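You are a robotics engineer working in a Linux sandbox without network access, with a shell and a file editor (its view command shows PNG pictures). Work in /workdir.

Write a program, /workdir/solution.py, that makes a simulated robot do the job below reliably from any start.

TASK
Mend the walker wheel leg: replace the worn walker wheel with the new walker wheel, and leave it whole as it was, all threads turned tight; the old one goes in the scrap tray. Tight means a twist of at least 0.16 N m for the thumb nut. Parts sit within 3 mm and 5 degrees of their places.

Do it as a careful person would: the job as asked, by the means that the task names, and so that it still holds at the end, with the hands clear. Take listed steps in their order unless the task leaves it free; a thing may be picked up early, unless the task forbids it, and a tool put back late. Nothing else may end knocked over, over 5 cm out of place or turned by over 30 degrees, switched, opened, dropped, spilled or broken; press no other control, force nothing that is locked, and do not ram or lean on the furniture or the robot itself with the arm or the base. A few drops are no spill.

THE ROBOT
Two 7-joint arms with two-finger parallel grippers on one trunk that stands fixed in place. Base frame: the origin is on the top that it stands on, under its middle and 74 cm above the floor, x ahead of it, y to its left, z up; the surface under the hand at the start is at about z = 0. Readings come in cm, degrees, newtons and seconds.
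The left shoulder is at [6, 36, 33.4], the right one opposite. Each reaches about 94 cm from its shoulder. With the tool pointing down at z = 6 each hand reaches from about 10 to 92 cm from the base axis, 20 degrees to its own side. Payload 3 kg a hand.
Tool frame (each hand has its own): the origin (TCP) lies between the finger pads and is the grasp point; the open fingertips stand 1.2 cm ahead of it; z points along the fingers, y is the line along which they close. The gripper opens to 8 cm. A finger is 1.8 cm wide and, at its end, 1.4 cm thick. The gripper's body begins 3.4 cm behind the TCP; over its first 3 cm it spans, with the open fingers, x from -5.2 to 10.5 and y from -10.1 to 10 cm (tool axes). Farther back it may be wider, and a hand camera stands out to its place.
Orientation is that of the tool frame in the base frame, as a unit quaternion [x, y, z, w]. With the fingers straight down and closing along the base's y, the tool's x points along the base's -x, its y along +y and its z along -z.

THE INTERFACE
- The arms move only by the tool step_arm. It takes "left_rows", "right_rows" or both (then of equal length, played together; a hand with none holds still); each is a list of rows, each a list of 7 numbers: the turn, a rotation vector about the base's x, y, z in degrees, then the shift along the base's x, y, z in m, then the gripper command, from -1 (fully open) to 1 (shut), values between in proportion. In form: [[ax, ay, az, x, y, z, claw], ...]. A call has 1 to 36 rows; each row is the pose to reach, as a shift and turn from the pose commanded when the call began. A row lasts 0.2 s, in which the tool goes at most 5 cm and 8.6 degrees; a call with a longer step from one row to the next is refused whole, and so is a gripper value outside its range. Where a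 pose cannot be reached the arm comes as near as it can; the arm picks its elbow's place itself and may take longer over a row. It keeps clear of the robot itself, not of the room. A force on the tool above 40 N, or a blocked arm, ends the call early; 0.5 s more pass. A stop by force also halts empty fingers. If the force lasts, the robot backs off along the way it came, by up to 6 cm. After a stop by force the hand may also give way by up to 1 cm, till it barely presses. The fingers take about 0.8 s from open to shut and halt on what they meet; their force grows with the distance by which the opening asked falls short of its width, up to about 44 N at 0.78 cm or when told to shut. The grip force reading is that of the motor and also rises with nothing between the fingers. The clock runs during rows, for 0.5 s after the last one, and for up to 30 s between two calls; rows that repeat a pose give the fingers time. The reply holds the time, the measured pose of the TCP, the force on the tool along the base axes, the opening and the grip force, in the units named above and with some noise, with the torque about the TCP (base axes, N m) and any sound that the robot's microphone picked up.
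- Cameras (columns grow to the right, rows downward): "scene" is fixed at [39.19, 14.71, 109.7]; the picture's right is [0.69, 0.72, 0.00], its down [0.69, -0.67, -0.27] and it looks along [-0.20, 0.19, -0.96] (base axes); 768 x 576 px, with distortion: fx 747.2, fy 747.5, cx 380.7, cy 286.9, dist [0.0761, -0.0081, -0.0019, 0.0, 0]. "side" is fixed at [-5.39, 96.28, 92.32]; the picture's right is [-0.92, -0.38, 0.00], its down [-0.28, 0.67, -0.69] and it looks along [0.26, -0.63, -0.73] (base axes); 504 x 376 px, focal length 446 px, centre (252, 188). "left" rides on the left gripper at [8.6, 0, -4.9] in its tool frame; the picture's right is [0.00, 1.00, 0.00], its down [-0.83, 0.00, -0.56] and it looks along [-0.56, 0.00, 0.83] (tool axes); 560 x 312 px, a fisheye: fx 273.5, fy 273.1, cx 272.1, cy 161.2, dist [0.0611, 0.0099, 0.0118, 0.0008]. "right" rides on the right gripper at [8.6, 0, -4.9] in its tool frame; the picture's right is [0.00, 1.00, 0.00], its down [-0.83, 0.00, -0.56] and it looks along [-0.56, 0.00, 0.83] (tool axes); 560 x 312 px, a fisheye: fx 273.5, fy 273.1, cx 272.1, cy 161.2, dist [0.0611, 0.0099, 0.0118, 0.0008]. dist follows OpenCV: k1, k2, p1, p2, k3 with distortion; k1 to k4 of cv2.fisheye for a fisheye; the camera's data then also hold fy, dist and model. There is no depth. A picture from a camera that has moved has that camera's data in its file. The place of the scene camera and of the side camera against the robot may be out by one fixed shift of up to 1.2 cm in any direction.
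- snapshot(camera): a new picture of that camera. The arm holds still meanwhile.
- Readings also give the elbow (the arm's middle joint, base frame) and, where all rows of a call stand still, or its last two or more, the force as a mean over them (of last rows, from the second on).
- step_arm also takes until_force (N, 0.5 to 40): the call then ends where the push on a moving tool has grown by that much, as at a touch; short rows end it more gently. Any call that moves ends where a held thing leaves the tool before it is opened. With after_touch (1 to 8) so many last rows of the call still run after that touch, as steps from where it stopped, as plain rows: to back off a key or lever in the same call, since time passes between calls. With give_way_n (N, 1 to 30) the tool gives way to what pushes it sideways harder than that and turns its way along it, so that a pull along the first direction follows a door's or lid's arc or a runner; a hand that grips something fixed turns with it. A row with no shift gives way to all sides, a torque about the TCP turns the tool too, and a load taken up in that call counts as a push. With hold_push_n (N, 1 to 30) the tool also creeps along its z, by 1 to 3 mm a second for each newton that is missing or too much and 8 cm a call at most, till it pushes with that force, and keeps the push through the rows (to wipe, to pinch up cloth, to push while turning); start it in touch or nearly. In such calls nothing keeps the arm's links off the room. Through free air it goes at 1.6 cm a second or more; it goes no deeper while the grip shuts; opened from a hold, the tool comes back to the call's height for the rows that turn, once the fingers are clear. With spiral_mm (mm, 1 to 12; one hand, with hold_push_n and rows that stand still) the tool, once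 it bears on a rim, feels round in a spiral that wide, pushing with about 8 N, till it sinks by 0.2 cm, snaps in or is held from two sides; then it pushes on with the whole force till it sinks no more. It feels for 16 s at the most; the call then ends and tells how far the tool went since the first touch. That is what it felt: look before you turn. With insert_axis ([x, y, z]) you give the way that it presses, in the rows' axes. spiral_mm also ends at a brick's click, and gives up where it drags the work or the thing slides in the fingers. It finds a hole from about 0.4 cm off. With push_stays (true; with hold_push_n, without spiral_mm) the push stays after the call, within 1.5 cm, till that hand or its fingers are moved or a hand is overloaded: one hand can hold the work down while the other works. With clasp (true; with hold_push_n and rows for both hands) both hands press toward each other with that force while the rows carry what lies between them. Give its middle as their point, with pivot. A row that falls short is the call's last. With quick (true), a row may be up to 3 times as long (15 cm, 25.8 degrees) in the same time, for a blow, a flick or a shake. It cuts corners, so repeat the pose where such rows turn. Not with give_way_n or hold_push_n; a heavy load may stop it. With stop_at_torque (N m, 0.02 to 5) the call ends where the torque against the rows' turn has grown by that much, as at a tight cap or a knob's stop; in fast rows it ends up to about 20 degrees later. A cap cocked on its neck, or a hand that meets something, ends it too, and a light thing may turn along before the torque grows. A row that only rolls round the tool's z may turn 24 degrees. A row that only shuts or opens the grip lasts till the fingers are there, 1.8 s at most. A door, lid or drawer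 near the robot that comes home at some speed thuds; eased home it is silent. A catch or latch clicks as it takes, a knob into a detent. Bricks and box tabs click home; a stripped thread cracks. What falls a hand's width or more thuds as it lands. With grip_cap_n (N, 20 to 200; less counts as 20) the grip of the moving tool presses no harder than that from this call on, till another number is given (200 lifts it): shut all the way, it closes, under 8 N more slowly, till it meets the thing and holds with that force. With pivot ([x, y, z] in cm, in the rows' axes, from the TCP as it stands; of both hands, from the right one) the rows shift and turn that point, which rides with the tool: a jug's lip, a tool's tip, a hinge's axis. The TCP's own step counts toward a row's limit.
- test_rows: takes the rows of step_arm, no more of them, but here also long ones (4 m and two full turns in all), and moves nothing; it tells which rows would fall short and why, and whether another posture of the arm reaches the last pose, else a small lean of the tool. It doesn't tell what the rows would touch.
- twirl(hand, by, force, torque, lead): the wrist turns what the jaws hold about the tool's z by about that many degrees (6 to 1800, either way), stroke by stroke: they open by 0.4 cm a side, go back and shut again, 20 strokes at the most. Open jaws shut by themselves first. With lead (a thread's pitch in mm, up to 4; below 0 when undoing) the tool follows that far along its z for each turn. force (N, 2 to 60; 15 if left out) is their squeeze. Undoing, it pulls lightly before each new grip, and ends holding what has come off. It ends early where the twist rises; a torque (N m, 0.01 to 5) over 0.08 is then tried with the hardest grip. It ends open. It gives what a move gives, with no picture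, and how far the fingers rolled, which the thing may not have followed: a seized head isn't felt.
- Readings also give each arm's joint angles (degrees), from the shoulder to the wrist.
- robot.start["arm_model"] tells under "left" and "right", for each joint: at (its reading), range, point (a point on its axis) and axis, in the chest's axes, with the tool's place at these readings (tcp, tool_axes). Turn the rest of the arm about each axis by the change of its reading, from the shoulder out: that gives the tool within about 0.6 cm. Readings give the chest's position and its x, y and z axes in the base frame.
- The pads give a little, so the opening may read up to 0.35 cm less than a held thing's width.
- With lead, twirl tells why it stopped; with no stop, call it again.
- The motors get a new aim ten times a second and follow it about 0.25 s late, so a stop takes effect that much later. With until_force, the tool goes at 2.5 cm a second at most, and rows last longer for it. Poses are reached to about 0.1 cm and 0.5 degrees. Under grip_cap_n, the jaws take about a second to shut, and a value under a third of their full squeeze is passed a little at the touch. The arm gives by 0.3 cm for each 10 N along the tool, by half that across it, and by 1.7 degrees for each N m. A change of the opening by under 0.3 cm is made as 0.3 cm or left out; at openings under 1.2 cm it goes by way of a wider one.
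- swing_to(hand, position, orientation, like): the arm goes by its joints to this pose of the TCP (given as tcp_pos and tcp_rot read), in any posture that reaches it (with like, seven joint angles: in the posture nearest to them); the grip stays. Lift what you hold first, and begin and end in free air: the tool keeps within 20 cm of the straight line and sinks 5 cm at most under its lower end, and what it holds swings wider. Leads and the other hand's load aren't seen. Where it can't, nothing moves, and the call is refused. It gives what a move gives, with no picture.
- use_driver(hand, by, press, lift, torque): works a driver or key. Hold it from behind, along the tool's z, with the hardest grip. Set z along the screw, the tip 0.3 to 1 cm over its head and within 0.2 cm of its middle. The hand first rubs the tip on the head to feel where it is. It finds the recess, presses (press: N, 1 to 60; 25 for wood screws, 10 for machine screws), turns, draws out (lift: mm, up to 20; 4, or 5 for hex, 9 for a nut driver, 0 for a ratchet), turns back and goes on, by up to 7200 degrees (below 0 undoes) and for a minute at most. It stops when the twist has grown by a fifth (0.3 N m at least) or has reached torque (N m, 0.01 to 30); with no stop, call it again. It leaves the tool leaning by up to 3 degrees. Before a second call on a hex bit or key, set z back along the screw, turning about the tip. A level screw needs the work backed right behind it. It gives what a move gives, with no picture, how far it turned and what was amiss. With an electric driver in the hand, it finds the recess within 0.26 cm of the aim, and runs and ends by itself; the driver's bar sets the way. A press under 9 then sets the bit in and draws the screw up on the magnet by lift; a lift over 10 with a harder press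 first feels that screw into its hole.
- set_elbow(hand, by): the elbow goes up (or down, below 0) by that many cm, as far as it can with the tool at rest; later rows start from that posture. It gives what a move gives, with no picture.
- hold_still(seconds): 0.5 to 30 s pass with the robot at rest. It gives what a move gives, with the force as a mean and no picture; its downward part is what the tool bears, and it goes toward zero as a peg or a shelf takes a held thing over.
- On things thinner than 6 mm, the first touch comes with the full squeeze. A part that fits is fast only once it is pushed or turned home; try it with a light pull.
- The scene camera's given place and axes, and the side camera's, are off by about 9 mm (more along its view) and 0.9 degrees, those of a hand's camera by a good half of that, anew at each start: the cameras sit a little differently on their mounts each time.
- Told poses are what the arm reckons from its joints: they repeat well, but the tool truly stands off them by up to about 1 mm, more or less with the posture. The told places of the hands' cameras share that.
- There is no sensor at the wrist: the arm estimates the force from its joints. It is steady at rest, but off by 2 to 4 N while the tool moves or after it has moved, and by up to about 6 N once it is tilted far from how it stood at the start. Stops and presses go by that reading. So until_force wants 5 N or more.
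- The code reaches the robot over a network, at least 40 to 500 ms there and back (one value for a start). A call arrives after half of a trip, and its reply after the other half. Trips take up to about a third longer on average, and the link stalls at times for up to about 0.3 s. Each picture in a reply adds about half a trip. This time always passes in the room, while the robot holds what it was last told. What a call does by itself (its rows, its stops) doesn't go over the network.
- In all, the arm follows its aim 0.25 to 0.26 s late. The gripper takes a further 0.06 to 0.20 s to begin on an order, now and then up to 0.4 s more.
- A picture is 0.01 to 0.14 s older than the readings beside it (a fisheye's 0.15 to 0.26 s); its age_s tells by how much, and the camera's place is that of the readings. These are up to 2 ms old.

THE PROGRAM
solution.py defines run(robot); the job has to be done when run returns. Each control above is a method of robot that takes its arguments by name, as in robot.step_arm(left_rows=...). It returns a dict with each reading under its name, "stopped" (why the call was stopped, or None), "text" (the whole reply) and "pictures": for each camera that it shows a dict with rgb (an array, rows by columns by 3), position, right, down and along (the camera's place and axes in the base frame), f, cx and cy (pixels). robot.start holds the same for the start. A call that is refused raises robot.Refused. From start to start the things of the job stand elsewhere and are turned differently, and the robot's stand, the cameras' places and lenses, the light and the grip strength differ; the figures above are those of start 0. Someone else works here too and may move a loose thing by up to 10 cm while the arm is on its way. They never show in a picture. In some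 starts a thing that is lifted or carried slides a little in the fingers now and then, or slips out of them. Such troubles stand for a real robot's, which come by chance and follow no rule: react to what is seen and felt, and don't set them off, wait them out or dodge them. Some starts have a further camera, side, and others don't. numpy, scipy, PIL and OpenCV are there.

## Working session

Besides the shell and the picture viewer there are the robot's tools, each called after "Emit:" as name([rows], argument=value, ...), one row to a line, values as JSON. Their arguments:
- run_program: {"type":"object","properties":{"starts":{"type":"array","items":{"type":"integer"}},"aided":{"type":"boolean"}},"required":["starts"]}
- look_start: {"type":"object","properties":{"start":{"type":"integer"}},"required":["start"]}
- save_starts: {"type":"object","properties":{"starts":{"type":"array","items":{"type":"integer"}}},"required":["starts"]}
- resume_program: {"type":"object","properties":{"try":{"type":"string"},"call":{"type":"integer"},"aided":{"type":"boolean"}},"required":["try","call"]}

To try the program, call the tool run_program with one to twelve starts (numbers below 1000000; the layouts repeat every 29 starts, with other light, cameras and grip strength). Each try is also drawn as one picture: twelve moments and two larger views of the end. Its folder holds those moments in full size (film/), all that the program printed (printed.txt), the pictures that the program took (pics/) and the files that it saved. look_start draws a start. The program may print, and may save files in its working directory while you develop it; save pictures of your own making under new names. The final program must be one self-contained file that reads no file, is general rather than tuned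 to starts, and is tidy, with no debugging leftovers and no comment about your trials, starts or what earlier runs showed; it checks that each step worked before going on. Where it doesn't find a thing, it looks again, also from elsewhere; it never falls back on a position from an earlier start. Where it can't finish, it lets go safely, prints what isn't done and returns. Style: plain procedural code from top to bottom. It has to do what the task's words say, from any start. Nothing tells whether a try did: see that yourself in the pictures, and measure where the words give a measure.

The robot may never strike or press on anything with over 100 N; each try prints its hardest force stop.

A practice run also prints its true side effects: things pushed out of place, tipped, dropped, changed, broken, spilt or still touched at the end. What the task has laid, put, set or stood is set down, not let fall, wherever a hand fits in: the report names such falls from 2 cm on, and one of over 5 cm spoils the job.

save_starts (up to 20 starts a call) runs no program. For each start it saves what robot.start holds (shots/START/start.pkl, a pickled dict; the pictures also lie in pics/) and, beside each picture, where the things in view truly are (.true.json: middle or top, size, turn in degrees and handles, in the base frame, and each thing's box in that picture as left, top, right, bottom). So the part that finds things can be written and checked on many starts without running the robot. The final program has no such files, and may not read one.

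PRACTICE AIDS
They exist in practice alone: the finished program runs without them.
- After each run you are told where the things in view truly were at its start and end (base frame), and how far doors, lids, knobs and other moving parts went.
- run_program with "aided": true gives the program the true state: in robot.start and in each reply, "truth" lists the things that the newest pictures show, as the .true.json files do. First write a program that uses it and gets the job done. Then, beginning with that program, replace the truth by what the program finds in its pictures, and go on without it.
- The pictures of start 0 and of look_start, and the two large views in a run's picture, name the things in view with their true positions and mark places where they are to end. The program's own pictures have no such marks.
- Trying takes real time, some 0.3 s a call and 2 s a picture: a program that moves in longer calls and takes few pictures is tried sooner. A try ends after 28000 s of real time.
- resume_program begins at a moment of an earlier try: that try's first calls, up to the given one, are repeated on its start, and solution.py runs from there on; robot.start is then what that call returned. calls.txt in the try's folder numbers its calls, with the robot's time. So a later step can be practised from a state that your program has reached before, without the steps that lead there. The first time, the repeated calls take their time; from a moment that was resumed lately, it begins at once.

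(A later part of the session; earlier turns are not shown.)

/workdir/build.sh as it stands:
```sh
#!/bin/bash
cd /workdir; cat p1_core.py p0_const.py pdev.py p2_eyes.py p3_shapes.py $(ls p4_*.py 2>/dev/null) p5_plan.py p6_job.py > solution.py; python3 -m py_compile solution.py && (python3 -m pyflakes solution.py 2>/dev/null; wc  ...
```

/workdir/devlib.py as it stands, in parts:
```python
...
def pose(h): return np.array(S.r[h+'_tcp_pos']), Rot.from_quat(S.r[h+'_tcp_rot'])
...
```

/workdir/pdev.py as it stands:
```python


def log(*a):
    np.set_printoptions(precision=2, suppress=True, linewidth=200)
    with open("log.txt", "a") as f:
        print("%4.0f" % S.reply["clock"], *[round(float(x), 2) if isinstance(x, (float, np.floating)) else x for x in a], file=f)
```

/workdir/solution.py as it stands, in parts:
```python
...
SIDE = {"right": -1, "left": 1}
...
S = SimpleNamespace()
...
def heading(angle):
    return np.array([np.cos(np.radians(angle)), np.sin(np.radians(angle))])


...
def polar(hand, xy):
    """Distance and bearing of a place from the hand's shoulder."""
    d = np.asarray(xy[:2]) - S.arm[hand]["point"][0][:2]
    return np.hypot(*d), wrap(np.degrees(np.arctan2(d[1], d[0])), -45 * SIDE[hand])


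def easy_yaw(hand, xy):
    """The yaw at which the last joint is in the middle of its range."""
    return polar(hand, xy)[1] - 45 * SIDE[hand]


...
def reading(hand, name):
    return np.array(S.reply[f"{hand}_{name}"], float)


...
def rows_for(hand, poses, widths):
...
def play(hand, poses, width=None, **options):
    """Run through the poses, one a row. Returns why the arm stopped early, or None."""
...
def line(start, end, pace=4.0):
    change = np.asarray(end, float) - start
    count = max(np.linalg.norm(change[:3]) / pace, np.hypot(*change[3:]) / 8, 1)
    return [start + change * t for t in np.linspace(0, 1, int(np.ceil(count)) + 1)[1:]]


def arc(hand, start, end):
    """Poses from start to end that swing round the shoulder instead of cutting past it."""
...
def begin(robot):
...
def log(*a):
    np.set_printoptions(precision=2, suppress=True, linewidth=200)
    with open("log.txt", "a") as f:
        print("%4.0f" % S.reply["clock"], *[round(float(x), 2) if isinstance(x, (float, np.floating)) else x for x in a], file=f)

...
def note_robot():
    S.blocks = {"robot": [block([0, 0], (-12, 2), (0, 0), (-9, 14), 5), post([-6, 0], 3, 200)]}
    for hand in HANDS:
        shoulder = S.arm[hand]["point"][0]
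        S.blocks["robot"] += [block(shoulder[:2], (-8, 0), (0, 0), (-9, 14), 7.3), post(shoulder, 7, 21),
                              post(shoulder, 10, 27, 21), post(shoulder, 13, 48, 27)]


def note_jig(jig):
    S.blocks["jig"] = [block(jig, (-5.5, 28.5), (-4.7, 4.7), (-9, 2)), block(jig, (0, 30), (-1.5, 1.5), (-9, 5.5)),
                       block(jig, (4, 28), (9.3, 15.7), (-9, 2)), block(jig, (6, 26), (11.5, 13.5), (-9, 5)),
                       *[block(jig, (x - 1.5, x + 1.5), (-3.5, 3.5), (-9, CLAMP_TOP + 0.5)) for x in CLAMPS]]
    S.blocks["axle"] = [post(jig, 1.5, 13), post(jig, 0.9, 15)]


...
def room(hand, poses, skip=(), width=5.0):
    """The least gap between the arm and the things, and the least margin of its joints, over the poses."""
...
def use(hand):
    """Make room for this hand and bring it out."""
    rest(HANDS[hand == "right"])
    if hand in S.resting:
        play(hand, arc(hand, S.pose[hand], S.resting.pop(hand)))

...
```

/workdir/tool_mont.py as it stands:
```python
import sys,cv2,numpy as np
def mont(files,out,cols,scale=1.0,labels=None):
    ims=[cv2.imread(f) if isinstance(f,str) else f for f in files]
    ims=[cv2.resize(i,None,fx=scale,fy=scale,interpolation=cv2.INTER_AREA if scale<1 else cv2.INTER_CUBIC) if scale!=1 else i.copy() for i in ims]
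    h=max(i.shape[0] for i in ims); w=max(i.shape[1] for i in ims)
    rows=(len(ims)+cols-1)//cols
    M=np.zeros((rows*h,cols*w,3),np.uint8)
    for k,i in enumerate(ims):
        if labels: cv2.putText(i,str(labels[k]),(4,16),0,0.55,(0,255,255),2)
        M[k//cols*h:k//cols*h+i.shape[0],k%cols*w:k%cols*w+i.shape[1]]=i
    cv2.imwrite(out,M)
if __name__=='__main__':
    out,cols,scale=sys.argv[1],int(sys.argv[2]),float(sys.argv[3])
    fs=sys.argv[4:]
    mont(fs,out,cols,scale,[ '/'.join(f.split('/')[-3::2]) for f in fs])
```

```bash
cd /workdir && ./build.sh && cat >> solution.py <<'E'

def run(robot):
    import re
    begin(robot); note_robot()
    T={t['name']:np.array(t.get('centre',t.get('top'))) for t in robot.start['truth']}
    nw=T['new walker wheel']; ax=T['worn walker wheel']
    note_jig([*ax[:2],90])
    hand='left'
    use(hand)
    r,b=polar(hand,nw)
    sh=S.arm[hand]['point'][0][:2]
    p=np.r_[sh+42*heading(b+(25*SIDE[hand])),34,easy_yaw(hand,nw),0]
    play(hand,arc(hand,S.pose[hand],p))
    log(S.arm['left']['range'].ravel())
    shr=S.arm['right']['point'][0][:2]
    for rb,rr in ((-50,38),(-90,48),(0,45)):
        play('right',arc('right',S.pose['right'],np.r_[shr+rr*heading(rb),42,rb,0]))
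        log('right rest',rb,rr,reading('right','joint angles'))
        ys=easy_yaw(hand,nw)+np.arange(-150,151,30)
        log(hand,nw,' '.join('%4d'%y for y in ys))
        for tilt in(0,17,34):
            o=[];said=set()
            for y in ys:
                res='   x'
                for dx in (0,2,4,6):
                    lo=np.r_[nw[0]+dx,nw[1],3.75,y,tilt]; hi=lo+[6,0,16,0,0]
                    path=arc(hand,S.pose[hand],hi)[2::3]+line(hi,lo,6)
                    t=robot.test_rows(**{hand+'_rows':rows_for(hand,path,[5]*36)})['text']
                    last=('fall short' in t) and str(len(path)) in re.findall(r'\d+',t.split('(')[0])
                    if dx==0 and tilt==0 and len(said)<2: said.add(t); log(len(path),t)
                    if not last:
                        res='%3d'%dx+('!' if 'fall short' not in t else '?'); break
                o.append(res)
            log('%2d'%tilt,' '*20,' '.join(o))
E
```

```text
1298 solution.py
```

Emit:
run_program(starts=[24,23,6,9], aided=true)

```text
start 24: the program ran to its end; ended at 70 s after 376 calls; force stops 0; side effects: none; picture: runs/019_start24/film.png
truly, at the start (base frame, cm): new walker wheel middle [5.9, -18.8, 1.7], turned 86.0 degrees; spacer bush middle [36.0, 4.0, 10.5], turned -90.0 degrees; axle washer middle [36.0, 4.0, 11.3], turned -90.0 degrees; thumb nut middle [36.0, 4.0, 12.2], turned -90.0 degrees; axle cap middle [36.0, 4.0, 14.1], turned -90.0 degrees; worn walker wheel middle [36.0, 4.0, 8.1], turned -90.0 degrees; scrap top [40.6, -22.2, 0.4], turned -105.0 degrees; wheel leaflet middle [57.7, 18.2, 13.3], turned -95.0 degrees; scrap tray middle [40.6, -22.2, 1.8], turned -105.0 degrees; knurled knob middle [41.0, -41.0, 1.0], turned -90.0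 degrees; window lid middle [33.0, -42.5, 1.2], turned -90.0 degrees
truly, at the end (base frame, cm): new walker wheel middle [5.9, -18.8, 1.7], turned 86.0 degrees; spacer bush middle [36.0, 4.0, 10.5], turned -90.0 degrees; axle washer middle [36.0, 4.0, 11.3], turned -90.0 degrees; thumb nut middle [36.0, 4.0, 12.2], turned -90.0 degrees; axle cap middle [36.0, 4.0, 14.1], turned -90.0 degrees; worn walker wheel middle [36.0, 4.0, 8.1], turned -90.0 degrees; scrap top [40.6, -22.2, 0.4], turned -105.0 degrees; peg board middle [23.5, 20.0, 0.9], turned -90.0 degrees; scrap tray middle [40.6, -22.2, 1.8], turned -105.0 degrees; knurled knob middle [41.0, -41.0, 1.0], turned -90.0 degrees

start 23: the program ran to its end; ended at 48 s after 362 calls; force stops 0; side effects: none; picture: runs/019_start23/film.png
truly, at the start (base frame, cm): new walker wheel middle [11.1, -21.2, 1.7], turned -156.0 degrees; spacer bush middle [36.0, -1.0, 10.5], turned -90.0 degrees; axle washer middle [36.0, -1.0, 11.3], turned -90.0 degrees; thumb nut middle [36.0, -1.0, 12.2], turned -90.0 degrees; axle cap middle [36.0, -1.0, 14.1], turned -90.0 degrees; worn walker wheel middle [36.0, -1.0, 8.1], turned -90.0 degrees; scrap top [32.7, -16.6, 0.4], turned -101.0 degrees; wheel leaflet middle [55.4, 13.4, 13.3], turned -89.0 degrees; knurled knob middle [41.0, -46.0, 1.0], turned -90.0 degrees; scrap tray middle [32.7, -16.6, 1.8], turned -101.0 degrees; window lid middle [33.0, -47.5, 1.2], turned -90.0 degrees
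truly, at the end (base frame, cm): new walker wheel middle [11.1, -21.2, 1.7], turned -156.0 degrees; spacer bush middle [36.0, -1.0, 10.5], turned -90.0 degrees; axle washer middle [36.0, -1.0, 11.3], turned -90.0 degrees; thumb nut middle [36.0, -1.0, 12.2], turned -90.0 degrees; axle cap middle [36.0, -1.0, 14.1], turned -90.0 degrees; worn walker wheel middle [36.0, -1.0, 8.1], turned -90.0 degrees; scrap top [32.7, -16.6, 0.4], turned -101.0 degrees; peg board middle [23.5, 15.0, 0.9], turned -90.0 degrees; scrap tray middle [32.7, -16.6, 1.8], turned -101.0 degrees; wheel leaflet middle [55.4, 13.4, 13.3], turned -89.0 degrees; knurled knob middle [41.0, -46.0, 1.0], turned -90.0 degrees

start 6: the program ran to its end; ended at 75 s after 326 calls; force stops 0; side effects: none; picture: runs/019_start6/film.png
truly, at the start (base frame, cm): new walker wheel middle [8.2, -18.1, 1.7], turned -55.0 degrees; spacer bush middle [36.0, -6.0, 10.5], turned -90.0 degrees; axle washer middle [36.0, -6.0, 11.3], turned -90.0 degrees; thumb nut middle [36.0, -6.0, 12.2], turned -90.0 degrees; axle cap middle [36.0, -6.0, 14.1], turned -90.0 degrees; worn walker wheel middle [36.0, -6.0, 8.1], turned -90.0 degrees; scrap top [52.4, -27.3, 0.4], turned -94.0 degrees; wheel leaflet middle [55.4, 4.5, 13.3], turned -89.0 degrees; scrap tray middle [52.4, -27.3, 1.8], turned -94.0 degrees; knurled knob middle [41.0, -51.0, 1.0], turned -90.0 degrees
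truly, at the end (base frame, cm): new walker wheel middle [8.2, -18.1, 1.7], turned -55.0 degrees; spacer bush middle [36.0, -6.0, 10.5], turned -90.0 degrees; axle washer middle [36.0, -6.0, 11.3], turned -90.0 degrees; thumb nut middle [36.0, -6.0, 12.2], turned -90.0 degrees; axle cap middle [36.0, -6.0, 14.1], turned -90.0 degrees; worn walker wheel middle [36.0, -6.0, 8.1], turned -90.0 degrees; scrap top [52.4, -27.3, 0.4], turned -94.0 degrees; peg board middle [23.5, 10.0, 0.9], turned -90.0 degrees; wheel leaflet middle [55.4, 4.5, 13.3], turned -89.0 degrees; scrap tray middle [52.4, -27.3, 1.8], turned -94.0 degrees; knurled knob middle [41.0, -51.0, 1.0], turned -90.0 degrees

start 9: the program ran to its end; ended at 80 s after 306 calls; force stops 0; side effects: none; picture: runs/019_start9/film.png
truly, at the start (base frame, cm): new walker wheel middle [8.1, -17.4, 1.7], turned -132.0 degrees; spacer bush middle [31.0, -1.0, 10.5], turned -90.0 degrees; axle washer middle [31.0, -1.0, 11.3], turned -90.0 degrees; thumb nut middle [31.0, -1.0, 12.2], turned -90.0 degrees; axle cap middle [31.0, -1.0, 14.1], turned -90.0 degrees; worn walker wheel middle [31.0, -1.0, 8.1], turned -90.0 degrees; scrap top [37.2, -20.5, 0.4], turned 105.0 degrees; wheel leaflet middle [52.8, 14.7, 13.3], turned -85.0 degrees; knurled knob middle [36.0, -46.0, 1.0], turned -90.0 degrees
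truly, at the end (base frame, cm): new walker wheel middle [8.1, -17.4, 1.7], turned -132.0 degrees; spacer bush middle [31.0, -1.0, 10.5], turned -90.0 degrees; axle washer middle [31.0, -1.0, 11.3], turned -90.0 degrees; thumb nut middle [31.0, -1.0, 12.2], turned -90.0 degrees; axle cap middle [31.0, -1.0, 14.1], turned -90.0 degrees; worn walker wheel middle [31.0, -1.0, 8.1], turned -90.0 degrees; scrap top [37.2, -20.5, 0.4], turned 105.0 degrees; peg board middle [18.5, 15.0, 0.9], turned -90.0 degrees; scrap tray middle [37.2, -20.5, 1.8], turned 105.0 degrees; wheel leaflet middle [52.8, 14.7, 13.3], turned -85.0 degrees; knurled knob middle [36.0, -46.0, 1.0], turned -90.0 degrees
```

```bash
cd /workdir && for s in 24 23 6 9; do echo == $s; cut -c1-420 runs/019_start$s/log.txt | grep -v "^ *[0-9]* [0-9]* \(every\|the\|left hand\)" ; done; grep -h "hand would" runs/019_start24/log.txt | cut -c1-500 | head -3
```

```text
== 24
   8 [-164.  164.  -99.   99. -164.  164.    6.  174. -164.  164.  -33.  179. -209.  119.]
   9 right rest -50 38 [-25.1 -34.9 -20.  136.9 -11.6  76.7  10.9]
   9 left [  5.9 -18.8   1.7] -285 -255 -225 -195 -165 -135 -105  -75  -45  -15   14
   9  0                         x    x    x    x    x    x    x    x    x    x    x
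   9 17                         x   6!    x    x    x    x    x    x    x    x   6!
   9 34                        4!   0!   6?    x    x    x    x    x    x    x   4!
  30 right rest -90 48 [-41.9 -20.3 -42.1 121.1 -14.   74.7  11.6]
  30 left [  5.9 -18.8   1.7] -285 -255 -225 -195 -165 -135 -105  -75  -45  -15   14
  30  0                         x    x    x    x    x    x    x    x    x    x    x
  30 17                         x   6!    x    x    x    x    x    x    x    x   6!
  30 34                        0?   0!   0?    x    x    x    x    x    x    x   4!
  52 right rest 0 45 [  0.6 -19.7  -0.6 126.5  -0.3  73.4   0.2]
  52 left [  5.9 -18.8   1.7] -285 -255 -225 -195 -165 -135 -105  -75  -45  -15   14
  52  0                         x    x    x    x    x   4!   4!   4!    x    x    x
  52 17                         x   6!    x    x    x    x    x    x    x    x   6!
  52 34                        4!   0!   2?    x    x    x    x    x    x    x   4!
== 23
   7 [-164.  164.  -99.   99. -164.  164.    6.  174. -164.  164.  -33.  179. -209.  119.]
   8 right rest -50 38 [-26.5 -34.8 -19.1 137.1 -10.9  76.4  10.3]
   8 left [ 11.1 -21.2   1.7] -279 -249 -219 -189 -159 -129  -99  -69  -39   -9   20
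   8  0                         x    x    x    x   6!   6!   6!    x    x    x    x
   8 17                        6!   4!    x    x    x    x    x    x    x   6!   2!
   8 34                        2!   0!    x    x    x    x    x    x    x   6!   0!
  22 right rest -90 48 [-43.3 -19.9 -41.1 121.1 -13.4  74.7  11.1]
  22 left [ 11.1 -21.2   1.7] -279 -249 -219 -189 -159 -129  -99  -69  -39   -9   20
  22  0                         x    x    x    x   6!   6!   6!    x    x    x    x
  22 17                        6!   4?    x    x    x    x    x    x    x   6!   2!
  22 34                        2!   0!    x    x    x    x    x    x    x   6!   0!
  37 right rest 0 45 [ -0.5 -19.9   0.5 126.8  -0.1  73.   -0.1]
  37 left [ 11.1 -21.2   1.7] -279 -249 -219 -189 -159 -129  -99  -69  -39   -9   20
  37  0                         x    x    x    x   4!   2!   2!    x    x    x    x
  37 17                        6!   2!    x    x    x    x   6!    x    x   6!   2!
  37 34                        2!   0!    x    x    x    x    x    x    x   6!   0!
== 6
   7 [-164.  164.  -99.   99. -164.  164.    6.  174. -164.  164.  -33.  179. -209.  119.]
   8 right rest -50 38 [-24.7 -35.  -20.4 136.9 -11.8  76.8  11.2]
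   8 left [  8.2 -18.1   1.7] -282 -252 -222 -192 -162 -132 -102  -72  -42  -12   17
   8  0                         x   6!    x    x   4!   4!   4!   4!    x    x   4!
   8 17                        4!   2!   4?    x    x    x    x    x    x    x   2!
   8 34                        4!   0!   2?    x    x    x    x    x    x   6!   0!
  32 right rest -90 48 [-41.4 -20.4 -42.5 121.2 -14.1  74.4  11.6]
  32 left [  8.2 -18.1   1.7] -282 -252 -222 -192 -162 -132 -102  -72  -42  -12   17
  32  0                         x   6?    x    x   4!   2!   2!   2!    x    x   4!
  32 17                        4!   2!   4?    x    x    x    x    x    x    x   2!
  32 34                        4!   0!   0!    x    x    x    x    x    x   6!   0!
  56 right rest 0 45 [  1.  -19.9  -0.9 126.8  -0.4  73.1   0.3]
  56 left [  8.2 -18.1   1.7] -282 -252 -222 -192 -162 -132 -102  -72  -42  -12   17
  56  0                         x   4!    x    x   4!   0!   0!   0!    x    x   4!
  56 17                        4!   2!   0?    x    x    x    x   4!    x    x   2!
  56 34                        4!   0!   0!    x    x    x    x    x    x   6!   0!
== 9
   7 [-164.  164.  -99.   99. -164.  164.    6.  174. -164.  164.  -33.  179. -209.  119.]
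   8 right rest -50 38 [-29.5 -34.4 -16.6 137.3  -9.7  75.9   9. ]
   8 left [  8.1 -17.4   1.7] -282 -252 -222 -192 -162 -132 -102  -72  -42  -12   17
   8  0                         x   6!   6!    x   4!   2!   2!   2!   6?    x   4!
   8 17                        2!   0!   4?    x    x    x    x    x    x   6!   2!
   8 34                        4!   0!   0!    x    x    x    x    x    x   6!   0!
  33 right rest -90 48 [-46.3 -18.9 -38.5 121.1 -12.3  74.4  10.2]
  33 left [  8.1 -17.4   1.7] -282 -252 -222 -192 -162 -132 -102  -72  -42  -12   17
  33  0                         x   4!   6!    x   4!   0!   0!   0!   0!    x   4!
  33 17                        2!   0!   0!    x    x    x    x    x    x   6!   2!
  33 34                        4!   0!   0!    x    x    x    x    x    x   6!   0!
  59 right rest 0 45 [ -3.1 -19.8   2.6 126.6   0.7  73.2  -0.7]
  59 left [  8.1 -17.4   1.7] -282 -252 -222 -192 -162 -132 -102  -72  -42  -12   17
  59  0                         x   4!   6!    x   4!   0!   0!   0!   0?    x   4!
  59 17                        2!   0!   2?    x    x    x    x   6!    x   6!   2!
  59 34                        4!   0!   0!    x    x    x    x    x    x   6!   0!
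   9 9 left hand would fall short: row 6, 7, 8, 9 (row 6: the arm would meet the other arm; short by 1.7 cm and 10.0 degrees; no clear posture reaches the last pose from here; it does with the tool turned by [-26.0, -15.0, 0.0] degrees about the base axes)
   9 8 left hand would fall short: row 4, 5, 6, 7, 8 (row 4: the arm would meet the other arm; short by 3.1 cm and 15.0 degrees; no clear posture reaches the last pose from here; it does with the tool turned by [-29.0, -8.0, 0.0] degrees about the base axes)
  30 9 left hand would fall short: row 6, 7, 8, 9 (row 6: the arm would meet the other arm; short by 2.6 cm and 15.0 degrees; no clear posture reaches the last pose from here; it does with the tool turned by [-26.0, -15.0, 0.0] degrees about the base axes)
```

```bash
cd /workdir && ./build.sh && cat >> solution.py <<'E'

def run(robot):
    import re
    begin(robot); note_robot()
    T={t['name']:np.array(t.get('centre',t.get('top'))) for t in robot.start['truth']}
    nw=T['new walker wheel']; ax=T['worn walker wheel']
    note_jig([*ax[:2],90])
    hand='left' if nw[1]<0 else 'right'
    use(hand)
    r,b=polar(hand,nw)
    sh=S.arm[hand]['point'][0][:2]
    p=np.r_[sh+42*heading(b+(25*SIDE[hand])),34,easy_yaw(hand,nw),0]
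    play(hand,arc(hand,S.pose[hand],p))
    log(reading('right','joint angles'),reading('left','joint angles'))
    ys=np.r_[easy_yaw(hand,nw)+np.arange(-160,-79,10),easy_yaw(hand,nw)+np.arange(80,161,10)]
    log(hand,nw,' '.join('%4d'%y for y in ys))
    n=0
    for tilt in(34,42):
        for lift in (3,6,9,14):
            o=[];m=[]
            for y in ys:
                lo=np.r_[nw[:2],3.75,y,tilt]; mid=lo+[0,0,lift,0,0]; hi=mid+[8,0,8,0,0]
                g,mg=room(hand,[mid,lo]); m.append('%4.1f'%g if mg>0 or g<=0 else '  ik')
                path=arc(hand,S.pose[hand],hi)[2::3]+line(hi,mid,6)+line(mid,lo,3)
                t=robot.test_rows(**{hand+'_rows':rows_for(hand,path,[5]*36)})['text']
                last=('fall short' in t) and str(len(path)) in re.findall(r'\d+',t.split('(')[0])
                if 'fall short' in t and 'no clear posture' not in t and n<4: n+=1; log(y,tilt,lift,len(path),t)
                o.append('  OK' if 'fall short' not in t else '   N' if 'no clear posture' in t else '   x' if last else '  ok')
            log('%2d %2d'%(tilt,lift),' '*18,' '.join(o))
            if lift in(3,9): log('     ',' '*18,' '.join(m))
E
```

```text
1298 solution.py
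```

Emit:
run_program(starts=[24,23,0,3], aided=true)

```text
start 24: the program ran to its end; ended at 29 s after 146 calls; force stops 0; side effects: none; picture: runs/020_start24/film.png
truly, at the start (base frame, cm): new walker wheel middle [5.9, -18.8, 1.7], turned 86.0 degrees; spacer bush middle [36.0, 4.0, 10.5], turned -90.0 degrees; axle washer middle [36.0, 4.0, 11.3], turned -90.0 degrees; thumb nut middle [36.0, 4.0, 12.2], turned -90.0 degrees; axle cap middle [36.0, 4.0, 14.1], turned -90.0 degrees; worn walker wheel middle [36.0, 4.0, 8.1], turned -90.0 degrees; scrap top [40.6, -22.2, 0.4], turned -105.0 degrees; wheel leaflet middle [57.7, 18.2, 13.3], turned -95.0 degrees; scrap tray middle [40.6, -22.2, 1.8], turned -105.0 degrees; knurled knob middle [41.0, -41.0, 1.0], turned -90.0 degrees; window lid middle [33.0, -42.5, 1.2], turned -90.0 degrees
truly, at the end (base frame, cm): new walker wheel middle [5.9, -18.8, 1.7], turned 86.0 degrees; spacer bush middle [36.0, 4.0, 10.5], turned -90.0 degrees; axle washer middle [36.0, 4.0, 11.3], turned -90.0 degrees; thumb nut middle [36.0, 4.0, 12.2], turned -90.0 degrees; axle cap middle [36.0, 4.0, 14.1], turned -90.0 degrees; worn walker wheel middle [36.0, 4.0, 8.1], turned -90.0 degrees; scrap top [40.6, -22.2, 0.4], turned -105.0 degrees; peg board middle [23.5, 20.0, 0.9], turned -90.0 degrees; dispenser battery middle [29.0, -63.0, 0.7], turned -90.0 degrees; dispenser battery middle [24.0, -63.0, 0.7], turned -90.0 degrees; scrap tray middle [40.6, -22.2, 1.8], turned -105.0 degrees; battery hatch middle [25.5, -53.5, 1.1], turned -90.0 degrees; cup wheel middle [41.5, -55.5, 1.5], turned -50.0 degrees

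start 23: the program ran to its end; ended at 21 s after 146 calls; force stops 0; side effects: none; picture: runs/020_start23/film.png
truly, at the start (base frame, cm): new walker wheel middle [11.1, -21.2, 1.7], turned -156.0 degrees; spacer bush middle [36.0, -1.0, 10.5], turned -90.0 degrees; axle washer middle [36.0, -1.0, 11.3], turned -90.0 degrees; thumb nut middle [36.0, -1.0, 12.2], turned -90.0 degrees; axle cap middle [36.0, -1.0, 14.1], turned -90.0 degrees; worn walker wheel middle [36.0, -1.0, 8.1], turned -90.0 degrees; scrap top [32.7, -16.6, 0.4], turned -101.0 degrees; wheel leaflet middle [55.4, 13.4, 13.3], turned -89.0 degrees; knurled knob middle [41.0, -46.0, 1.0], turned -90.0 degrees; scrap tray middle [32.7, -16.6, 1.8], turned -101.0 degrees; window lid middle [33.0, -47.5, 1.2], turned -90.0 degrees
truly, at the end (base frame, cm): new walker wheel middle [11.1, -21.2, 1.7], turned -156.0 degrees; spacer bush middle [36.0, -1.0, 10.5], turned -90.0 degrees; axle washer middle [36.0, -1.0, 11.3], turned -90.0 degrees; thumb nut middle [36.0, -1.0, 12.2], turned -90.0 degrees; axle cap middle [36.0, -1.0, 14.1], turned -90.0 degrees; worn walker wheel middle [36.0, -1.0, 8.1], turned -90.0 degrees; scrap top [32.7, -16.6, 0.4], turned -101.0 degrees; peg board middle [23.5, 15.0, 0.9], turned -90.0 degrees; scrap tray middle [32.7, -16.6, 1.8], turned -101.0 degrees; wheel leaflet middle [55.4, 13.4, 13.3], turned -89.0 degrees; battery hatch middle [25.5, -58.5, 1.1], turned -90.0 degrees; dispenser battery middle [29.0, -68.0, 0.7], turned -90.0 degrees; dispenser battery middle [24.0, -68.0, 0.7], turned -90.0 degrees; cup wheel middle [41.5, -60.5, 1.5], turned -50.0 degrees; alarm lens middle [25.0, -49.5, 1.2], turned -90.0 degrees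; window lid middle [33.0, -47.5, 1.2], turned -90.0 degrees

start 0: the program ran to its end; ended at 63 s after 146 calls; force stops 0; side effects: none; picture: runs/020_start0/film.png
truly, at the start (base frame, cm): new walker wheel middle [4.1, 16.4, 1.7], turned 166.0 degrees; spacer bush middle [31.0, 39.0, 10.5], turned -90.0 degrees; axle washer middle [31.0, 39.0, 11.3], turned -90.0 degrees; thumb nut middle [31.0, 39.0, 12.2], turned -90.0 degrees; axle cap middle [31.0, 39.0, 14.1], turned -90.0 degrees; worn walker wheel middle [31.0, 39.0, 8.1], turned -90.0 degrees; scrap top [25.8, 19.0, 0.4], turned -177.0 degrees; wheel leaflet middle [53.4, 54.6, 13.3], turned -99.0 degrees; knurled knob middle [36.0, -6.0, 1.0], turned -90.0 degrees
truly, at the end (base frame, cm): new walker wheel middle [4.1, 16.4, 1.7], turned 166.0 degrees; spacer bush middle [31.0, 39.0, 10.5], turned -90.0 degrees; axle washer middle [31.0, 39.0, 11.3], turned -90.0 degrees; thumb nut middle [31.0, 39.0, 12.2], turned -90.0 degrees; axle cap middle [31.0, 39.0, 14.1], turned -90.0 degrees; worn walker wheel middle [31.0, 39.0, 8.1], turned -90.0 degrees; scrap top [25.8, 19.0, 0.4], turned -177.0 degrees; alarm lens middle [20.0, -9.5, 1.2], turned -90.0 degrees; window lid middle [28.0, -7.5, 1.2], turned -90.0 degrees; knurled knob middle [36.0, -6.0, 1.0], turned -90.0 degrees; scrap tray middle [25.8, 19.0, 1.8], turned -177.0 degrees; battery hatch middle [20.5, -18.5, 1.1], turned -90.0 degrees; cup wheel middle [36.5, -20.5, 1.5], turned -50.0 degrees; peg board middle [18.5, 55.0, 0.9], turned -90.0 degrees

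start 3: the program ran to its end; ended at 24 s after 146 calls; force stops 0; side effects: none; picture: runs/020_start3/film.png
truly, at the start (base frame, cm): new walker wheel middle [3.6, 17.5, 1.7], turned 146.0 degrees; spacer bush middle [31.0, 19.0, 10.5], turned -90.0 degrees; axle washer middle [31.0, 19.0, 11.3], turned -90.0 degrees; thumb nut middle [31.0, 19.0, 12.2], turned -90.0 degrees; axle cap middle [31.0, 19.0, 14.1], turned -90.0 degrees; worn walker wheel middle [31.0, 19.0, 8.1], turned -90.0 degrees; scrap top [35.1, -1.8, 0.4], turned -107.0 degrees; wheel leaflet middle [53.5, 33.1, 13.3], turned -93.0 degrees; tablet stand middle [73.1, 56.7, 54.5], turned 85.0 degrees; scrap tray middle [35.1, -1.8, 1.8], turned -107.0 degrees; peg board middle [18.5, 35.0, 0.9], turned -90.0 degrees
truly, at the end (base frame, cm): new walker wheel middle [3.6, 17.5, 1.7], turned 146.0 degrees; spacer bush middle [31.0, 19.0, 10.5], turned -90.0 degrees; axle washer middle [31.0, 19.0, 11.3], turned -90.0 degrees; thumb nut middle [31.0, 19.0, 12.2], turned -90.0 degrees; axle cap middle [31.0, 19.0, 14.1], turned -90.0 degrees; worn walker wheel middle [31.0, 19.0, 8.1], turned -90.0 degrees; scrap top [35.1, -1.8, 0.4], turned -107.0 degrees; scrap tray middle [35.1, -1.8, 1.8], turned -107.0 degrees
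```

```bash
cd /workdir && for s in 24 23 0 3; do echo == $s; cut -c1-330 runs/020_start$s/log.txt ; done
```

```text
== 24
   8 [-25.1 -34.8 -20.  136.8 -11.5  76.7  11. ] [ 50.8 -23.1  13.4 140.9   5.8  61.9 -75. ]
   8 left [  5.9 -18.8   1.7] -295 -285 -275 -265 -255 -245 -235 -225 -215  -55  -45  -35  -25  -15   -5    4   14   24
   8 34  3                      OK   OK   OK   OK   OK   OK   OK   OK    N    N    N    N    N    N    N    N    N    N
   8                            ik   ik  1.3  0.8  0.7 -0.4 -0.7  0.2  1.9 -6.8 -6.2 -3.8 -1.8 -1.1 -0.1  0.8  2.0  3.3
   8 -225.1 34 6 8 left hand would fall short: row 4, 5, 6, 7, 8 (row 4: the arm would meet the other arm; short by 4.6 cm and 17.0 degrees; another posture of the arm reaches the last pose)
   8 34  6                      OK   OK   OK   OK   OK   OK   OK    x    N    N    N    N    N    N    N    N    N    N
   8 -295.1 34 9 12 left hand would fall short: row 6, 7, 8, 9, 10, 11, 12 (row 6: joint 7 at its end (1 is at the shoulder); short by 0.8 cm and 5.0 degrees; another posture of the arm reaches the last pose)
   8 -285.1 34 9 11 left hand would fall short: row 7, 8, 9, 10, 11 (row 7: the arm would meet the other arm; short by 6.7 cm and 14.0 degrees; another posture of the arm reaches the last pose)
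   8 -275.1 34 9 11 left hand would fall short: row 7, 8, 9, 10, 11 (row 7: the arm would meet the other arm; short by 6.7 cm and 8.0 degrees; another posture of the arm reaches the last pose)
   8 34  9                       x    x    x    N   OK   OK    x    x    N    N    N    N    N    N    N    N    N    N
   8                            ik   ik  1.2  0.8  0.7 -0.4 -0.7  0.2  1.9 -8.9 -6.9 -4.9 -2.9 -2.0 -2.0 -1.1  0.3  1.9
   8 34 14                       x    x    x    N   ok    x    x    x    N    N    N    N    N    N    N    N    N    N
   8 42  3                      OK   OK   OK   OK    N    N    N   OK    x    N    N    N    N    N    N    N    N   OK
   8                            ik   ik -0.4 -1.1 -1.2 -3.0 -3.6 -2.0  0.6 -6.2 -4.6 -2.6 -2.1 -1.0  0.0  1.1  2.5  3.4
   8 42  6                       x   OK   OK   OK    N    N    N   OK    x    N    N    N    N    N    N    N    N   OK
   8 42  9                       x    x   OK   OK    N    N    N    x    x    N    N    N    N    N    N    N    N   OK
   8                            ik   ik -0.4 -1.1 -1.2 -3.0 -3.6 -2.0  0.6 -8.2 -6.8 -4.4 -2.1 -1.2 -1.2 -0.2  1.3  2.9
   8 42 14                       x    x    x    N    N    N    N    x    x    N    N    N    N    N    N    N    N    x
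== 23
   7 [-26.4 -34.8 -19.1 137.1 -10.9  76.3  10.1] [ 46.7 -23.   12.3 140.9   5.2  61.9 -74.6]
   7 left [ 11.1 -21.2   1.7] -289 -279 -269 -259 -249 -239 -229 -219 -209  -49  -39  -29  -19   -9    0   10   20   30
   7 34  3                       N    N    N   OK   OK   OK    N    N    N    N    N    N    N    N    N    N   OK   OK
   7                            ik   ik  2.3  2.4  2.7  3.1  2.6  1.3  0.0 -3.6 -3.1 -2.1 -1.2 -0.1  1.3  2.7  3.2  2.8
   7 34  6                       N    N    N   OK   OK   OK    N    N    N    N    N    N    N    N    N    N   OK   OK
   7 -239.92 34 9 10 left hand would fall short: row 5, 6, 7, 8, 9, 10 (row 5: the arm would meet the other arm; short by 4.6 cm and 20.0 degrees; another posture of the arm reaches the last pose)
   7 30.08 34 9 12 left hand would fall short: row 8, 9 (row 8: the arm would meet the other arm; short by 4.0 cm and 0.0 degrees; another posture of the arm reaches the last pose)
   7 34  9                       N    N    N   OK   OK    x    N    N    N    N    N    N    N    N    N    N   OK   ok
   7                          -0.3 -0.4 -0.4 -0.3 -0.0  0.4  0.9  0.0 -1.4 -5.1 -3.2 -2.1 -2.0 -1.6 -0.3  1.0  0.5  0.1
   7 -249.92 34 14 12 left hand would fall short: row 5, 6, 7, 8, 9, 10, 11, 12 (row 5: the arm would meet the other arm; short by 3.6 cm and 18.0 degrees; another posture of the arm reaches the last pose)
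   7 -239.92 34 14 12 left hand would fall short: row 4, 5, 6, 7, 8, 9, 10, 11, 12 (row 4: the arm would meet the other arm; short by 0.4 cm and 2.0 degrees; another posture of the arm reaches the last pose)
   7 34 14                       N    N    N    N    x    x    N    N    N    N    N    N    N    N    N    N    x    x
   7 42  3                      OK   OK   OK   OK   OK   OK    N    N    N    N    N    N    N    N    N    N   OK   OK
   7                            ik   ik   ik   ik   ik  0.9  1.3  1.7  0.4 -4.0 -3.1 -2.0 -1.0  0.3  1.8  3.2  3.5  3.3
   7 42  6                      OK   OK   OK   OK   OK   OK    N    N    N    N    N    N    N    N    N    N   OK   OK
   7 42  9                      OK   OK   OK   OK   OK   OK    N    N    N    N    N    N    N    N    N    N   OK   OK
   7                            ik   ik   ik   ik   ik  0.9  1.3  1.1 -0.4 -4.3 -3.1 -2.0 -1.2 -0.6  0.8  1.5  1.2  1.0
   7 42 14                       x    x    x    N    x    x    N    N    N    N    N    N    N    N    N    N    x    x
== 0
   8 [ 50.3 -23.4  15.7 140.9   6.8  61.9 -75.6] [-51.4 -33.1 -11.1 137.   -6.2  75.9   5.9]
   8 right [ 4.1 16.4  1.7]  -22  -12   -2    7   17   27   37   47   57  217  227  237  247  257  267  277  287  297
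   8 227.09 34 3 7 right hand would fall short: row 6, 7 (row 6: the arm would meet the robot's body; short by 3.3 cm and 0.0 degrees; another posture of the arm reaches the last pose)
   8 287.09 34 3 9 right hand would fall short: row 9 (row 9: the arm would meet the robot's body; short by 1.7 cm and 0.0 degrees; another posture of the arm reaches the last pose)
   8 297.09 34 3 10 right hand would fall short: row 9 (row 9: the arm would meet the robot's body; short by 1.0 cm and 0.0 degrees; another posture of the arm reaches the last pose)
   8 34  3                      OK   OK    N    N    N    N    N    N    N    N    x    N    N    N   OK   OK    x   ok
   8                           0.5  1.5  2.5  1.5  0.3 -1.5 -4.0 -6.5 -6.8 -0.7 -2.7 -3.8 -3.1 -1.6 -1.6 -1.2 -0.5   ik
   8 227.09 34 6 8 right hand would fall short: row 6, 7, 8 (row 6: the arm would meet the robot's body; short by 2.5 cm and 0.0 degrees; another posture of the arm reaches the last pose)
   8 34  6                      OK   OK    N    N    N    N    N    N    N    N    x    N    N    N   OK   OK    x    x
   8 34  9                      OK    N    N    N    N    N    N    N    N    N    x    N    N    N   OK   ok    x    x
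   8                           0.5  1.4  0.1 -1.0 -1.6 -2.4 -4.4 -6.5 -9.0 -0.7 -2.7 -3.8 -3.1 -1.6 -1.6 -1.2 -0.5   ik
   8 34 14                       x    N    N    N    N    N    N    N    N    N    x    N    N    N   OK    x    x    x
   8 42  3                      OK   OK    N    N    N    N    N    N    N    x    x    N    N    N    N   OK   OK   OK
   8                           0.7  1.7  2.6  1.6  0.6 -0.5 -3.3 -4.6 -6.5 -1.5 -4.4 -6.6 -5.2 -3.7 -3.7 -3.1 -1.9 -0.4
   8 42  6                      OK   OK    N    N    N    N    N    N    N    x    x    N    N    N    N   OK   OK    x
   8 42  9                      OK    x    N    N    N    N    N    N    N    x    x    N    N    N    N   OK    x    x
   8                           0.7  1.7  0.7 -0.5 -1.1 -2.1 -4.5 -7.0 -9.5 -1.5 -4.4 -6.6 -5.2 -3.7 -3.7 -3.1 -1.9 -0.4
   8 42 14                      OK    x    N    N    N    N    N    N    N    x    x    N    N    N    N    x    x    x
== 3
   8 [ 52.5 -23.5  14.1 141.2   6.3  61.6 -75.4] [-37.5 -35.5 -21.9 136.9 -12.9  76.8  12.1]
   8 right [ 3.6 17.5  1.7]  -22  -12   -2    7   17   27   37   47   57  217  227  237  247  257  267  277  287  297
   8 34  3                       N    N    N    N    N    N    N    N    N    N   OK    N    N    N   OK   OK   OK   OK
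   8                           1.4  2.2  1.3  0.3 -0.8 -2.8 -5.2 -6.8 -7.2  0.3 -1.7 -3.0 -2.8 -1.2 -0.8 -0.4  0.3   ik
   8 287.58 34 6 10 right hand would fall short: row 8, 10 (row 8: the arm would meet the robot's body; short by 1.9 cm and 0.0 degrees; another posture of the arm reaches the last pose)
   8 297.58 34 6 11 right hand would fall short: row 9 (row 9: the arm would meet the robot's body; short by 0.5 cm and 0.0 degrees; another posture of the arm reaches the last pose)
   8 34  6                       N    N    N    N    N    N    N    N    N    N   OK    N    N    N   OK   OK    x   ok
   8 277.58 34 9 11 right hand would fall short: row 6, 7, 8, 9, 10, 11 (row 6: the arm would meet the robot's body; short by 1.0 cm and 6.0 degrees; another posture of the arm reaches the last pose)
   8 287.58 34 9 11 right hand would fall short: row 6, 7, 8, 9, 10, 11 (row 6: joint 7 at its end (1 is at the shoulder); short by 0.7 cm and 5.0 degrees; another posture of the arm reaches the last pose)
   8 34  9                       N    N    N    N    N    N    N    N    N    N   OK    N    N    N   OK    x    x    x
   8                           1.4  0.1 -1.1 -1.9 -2.0 -3.7 -5.7 -7.8 -10.3  0.3 -1.7 -3.0 -2.8 -1.2 -0.8 -0.4   ik   ik
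   8 34 14                       N    N    N    N    N    N    N    N    N    N    x    N    N    N    N    x    x    x
   8 42  3                      OK    N    N    N    N    N    N    N    N    x    x    N    N    N    N   OK   OK   OK
   8                           1.4  2.5  1.4  0.4 -0.6 -1.7 -4.2 -5.2 -7.6 -0.4 -3.4 -5.7 -5.2 -2.7 -2.8 -2.3 -1.2   ik
   8 42  6                       x    N    N    N    N    N    N    N    N    x    x    N    N    N    N   OK   OK    x
   8 42  9                       x    N    N    N    N    N    N    N    N    x    x    N    N    N    N   OK    x    x
   8                           1.4  0.9 -0.4 -1.2 -1.2 -3.4 -5.8 -7.6 -10.6 -0.4 -3.4 -5.7 -5.2 -2.7 -2.8 -2.3 -1.2   ik
   8 42 14                       x    N    N    N    N    N    N    N    N    x    x    N    N    N    N    x    x    x
```

```bash
cd /workdir && ls runs/020_start0/film | head -20; ls shots/0/pics shots/3/pics shots/24/pics; python3 - <<'E'
import cv2,glob
from tool_mont import mont
fs=[f for s in (0,3,24,23,6,9) for f in glob.glob(f'/workdir/shots/{s}/pics/*side.png')]
mont(fs[:4],'v/m1.png',2,1.2,[f.split('/')[3] for f in fs])
E
```

```text
00_0s.png
01_8s.png
02_13s.png
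03_18s.png
04_24s.png
05_29s.png
06_39s.png
07_44s.png
08_50s.png
09_55s.png
10_60s.png
11_63s.png
shots/0/pics:
000_left.json
000_left.png
000_left.true.json
000_right.json
000_right.png
000_right.true.json
000_scene.json
000_scene.png
000_scene.true.json
000_side.json
000_side.png
000_side.true.json

shots/24/pics:
000_left.json
000_left.png
000_left.true.json
000_right.json
000_right.png
000_right.true.json
000_scene.json
000_scene.png
000_scene.true.json
000_side.json
000_side.png
000_side.true.json

shots/3/pics:
000_left.json
000_left.png
000_left.true.json
000_right.json
000_right.png
000_right.true.json
000_scene.json
000_scene.png
000_scene.true.json
000_side.json
000_side.png
000_side.true.json
```

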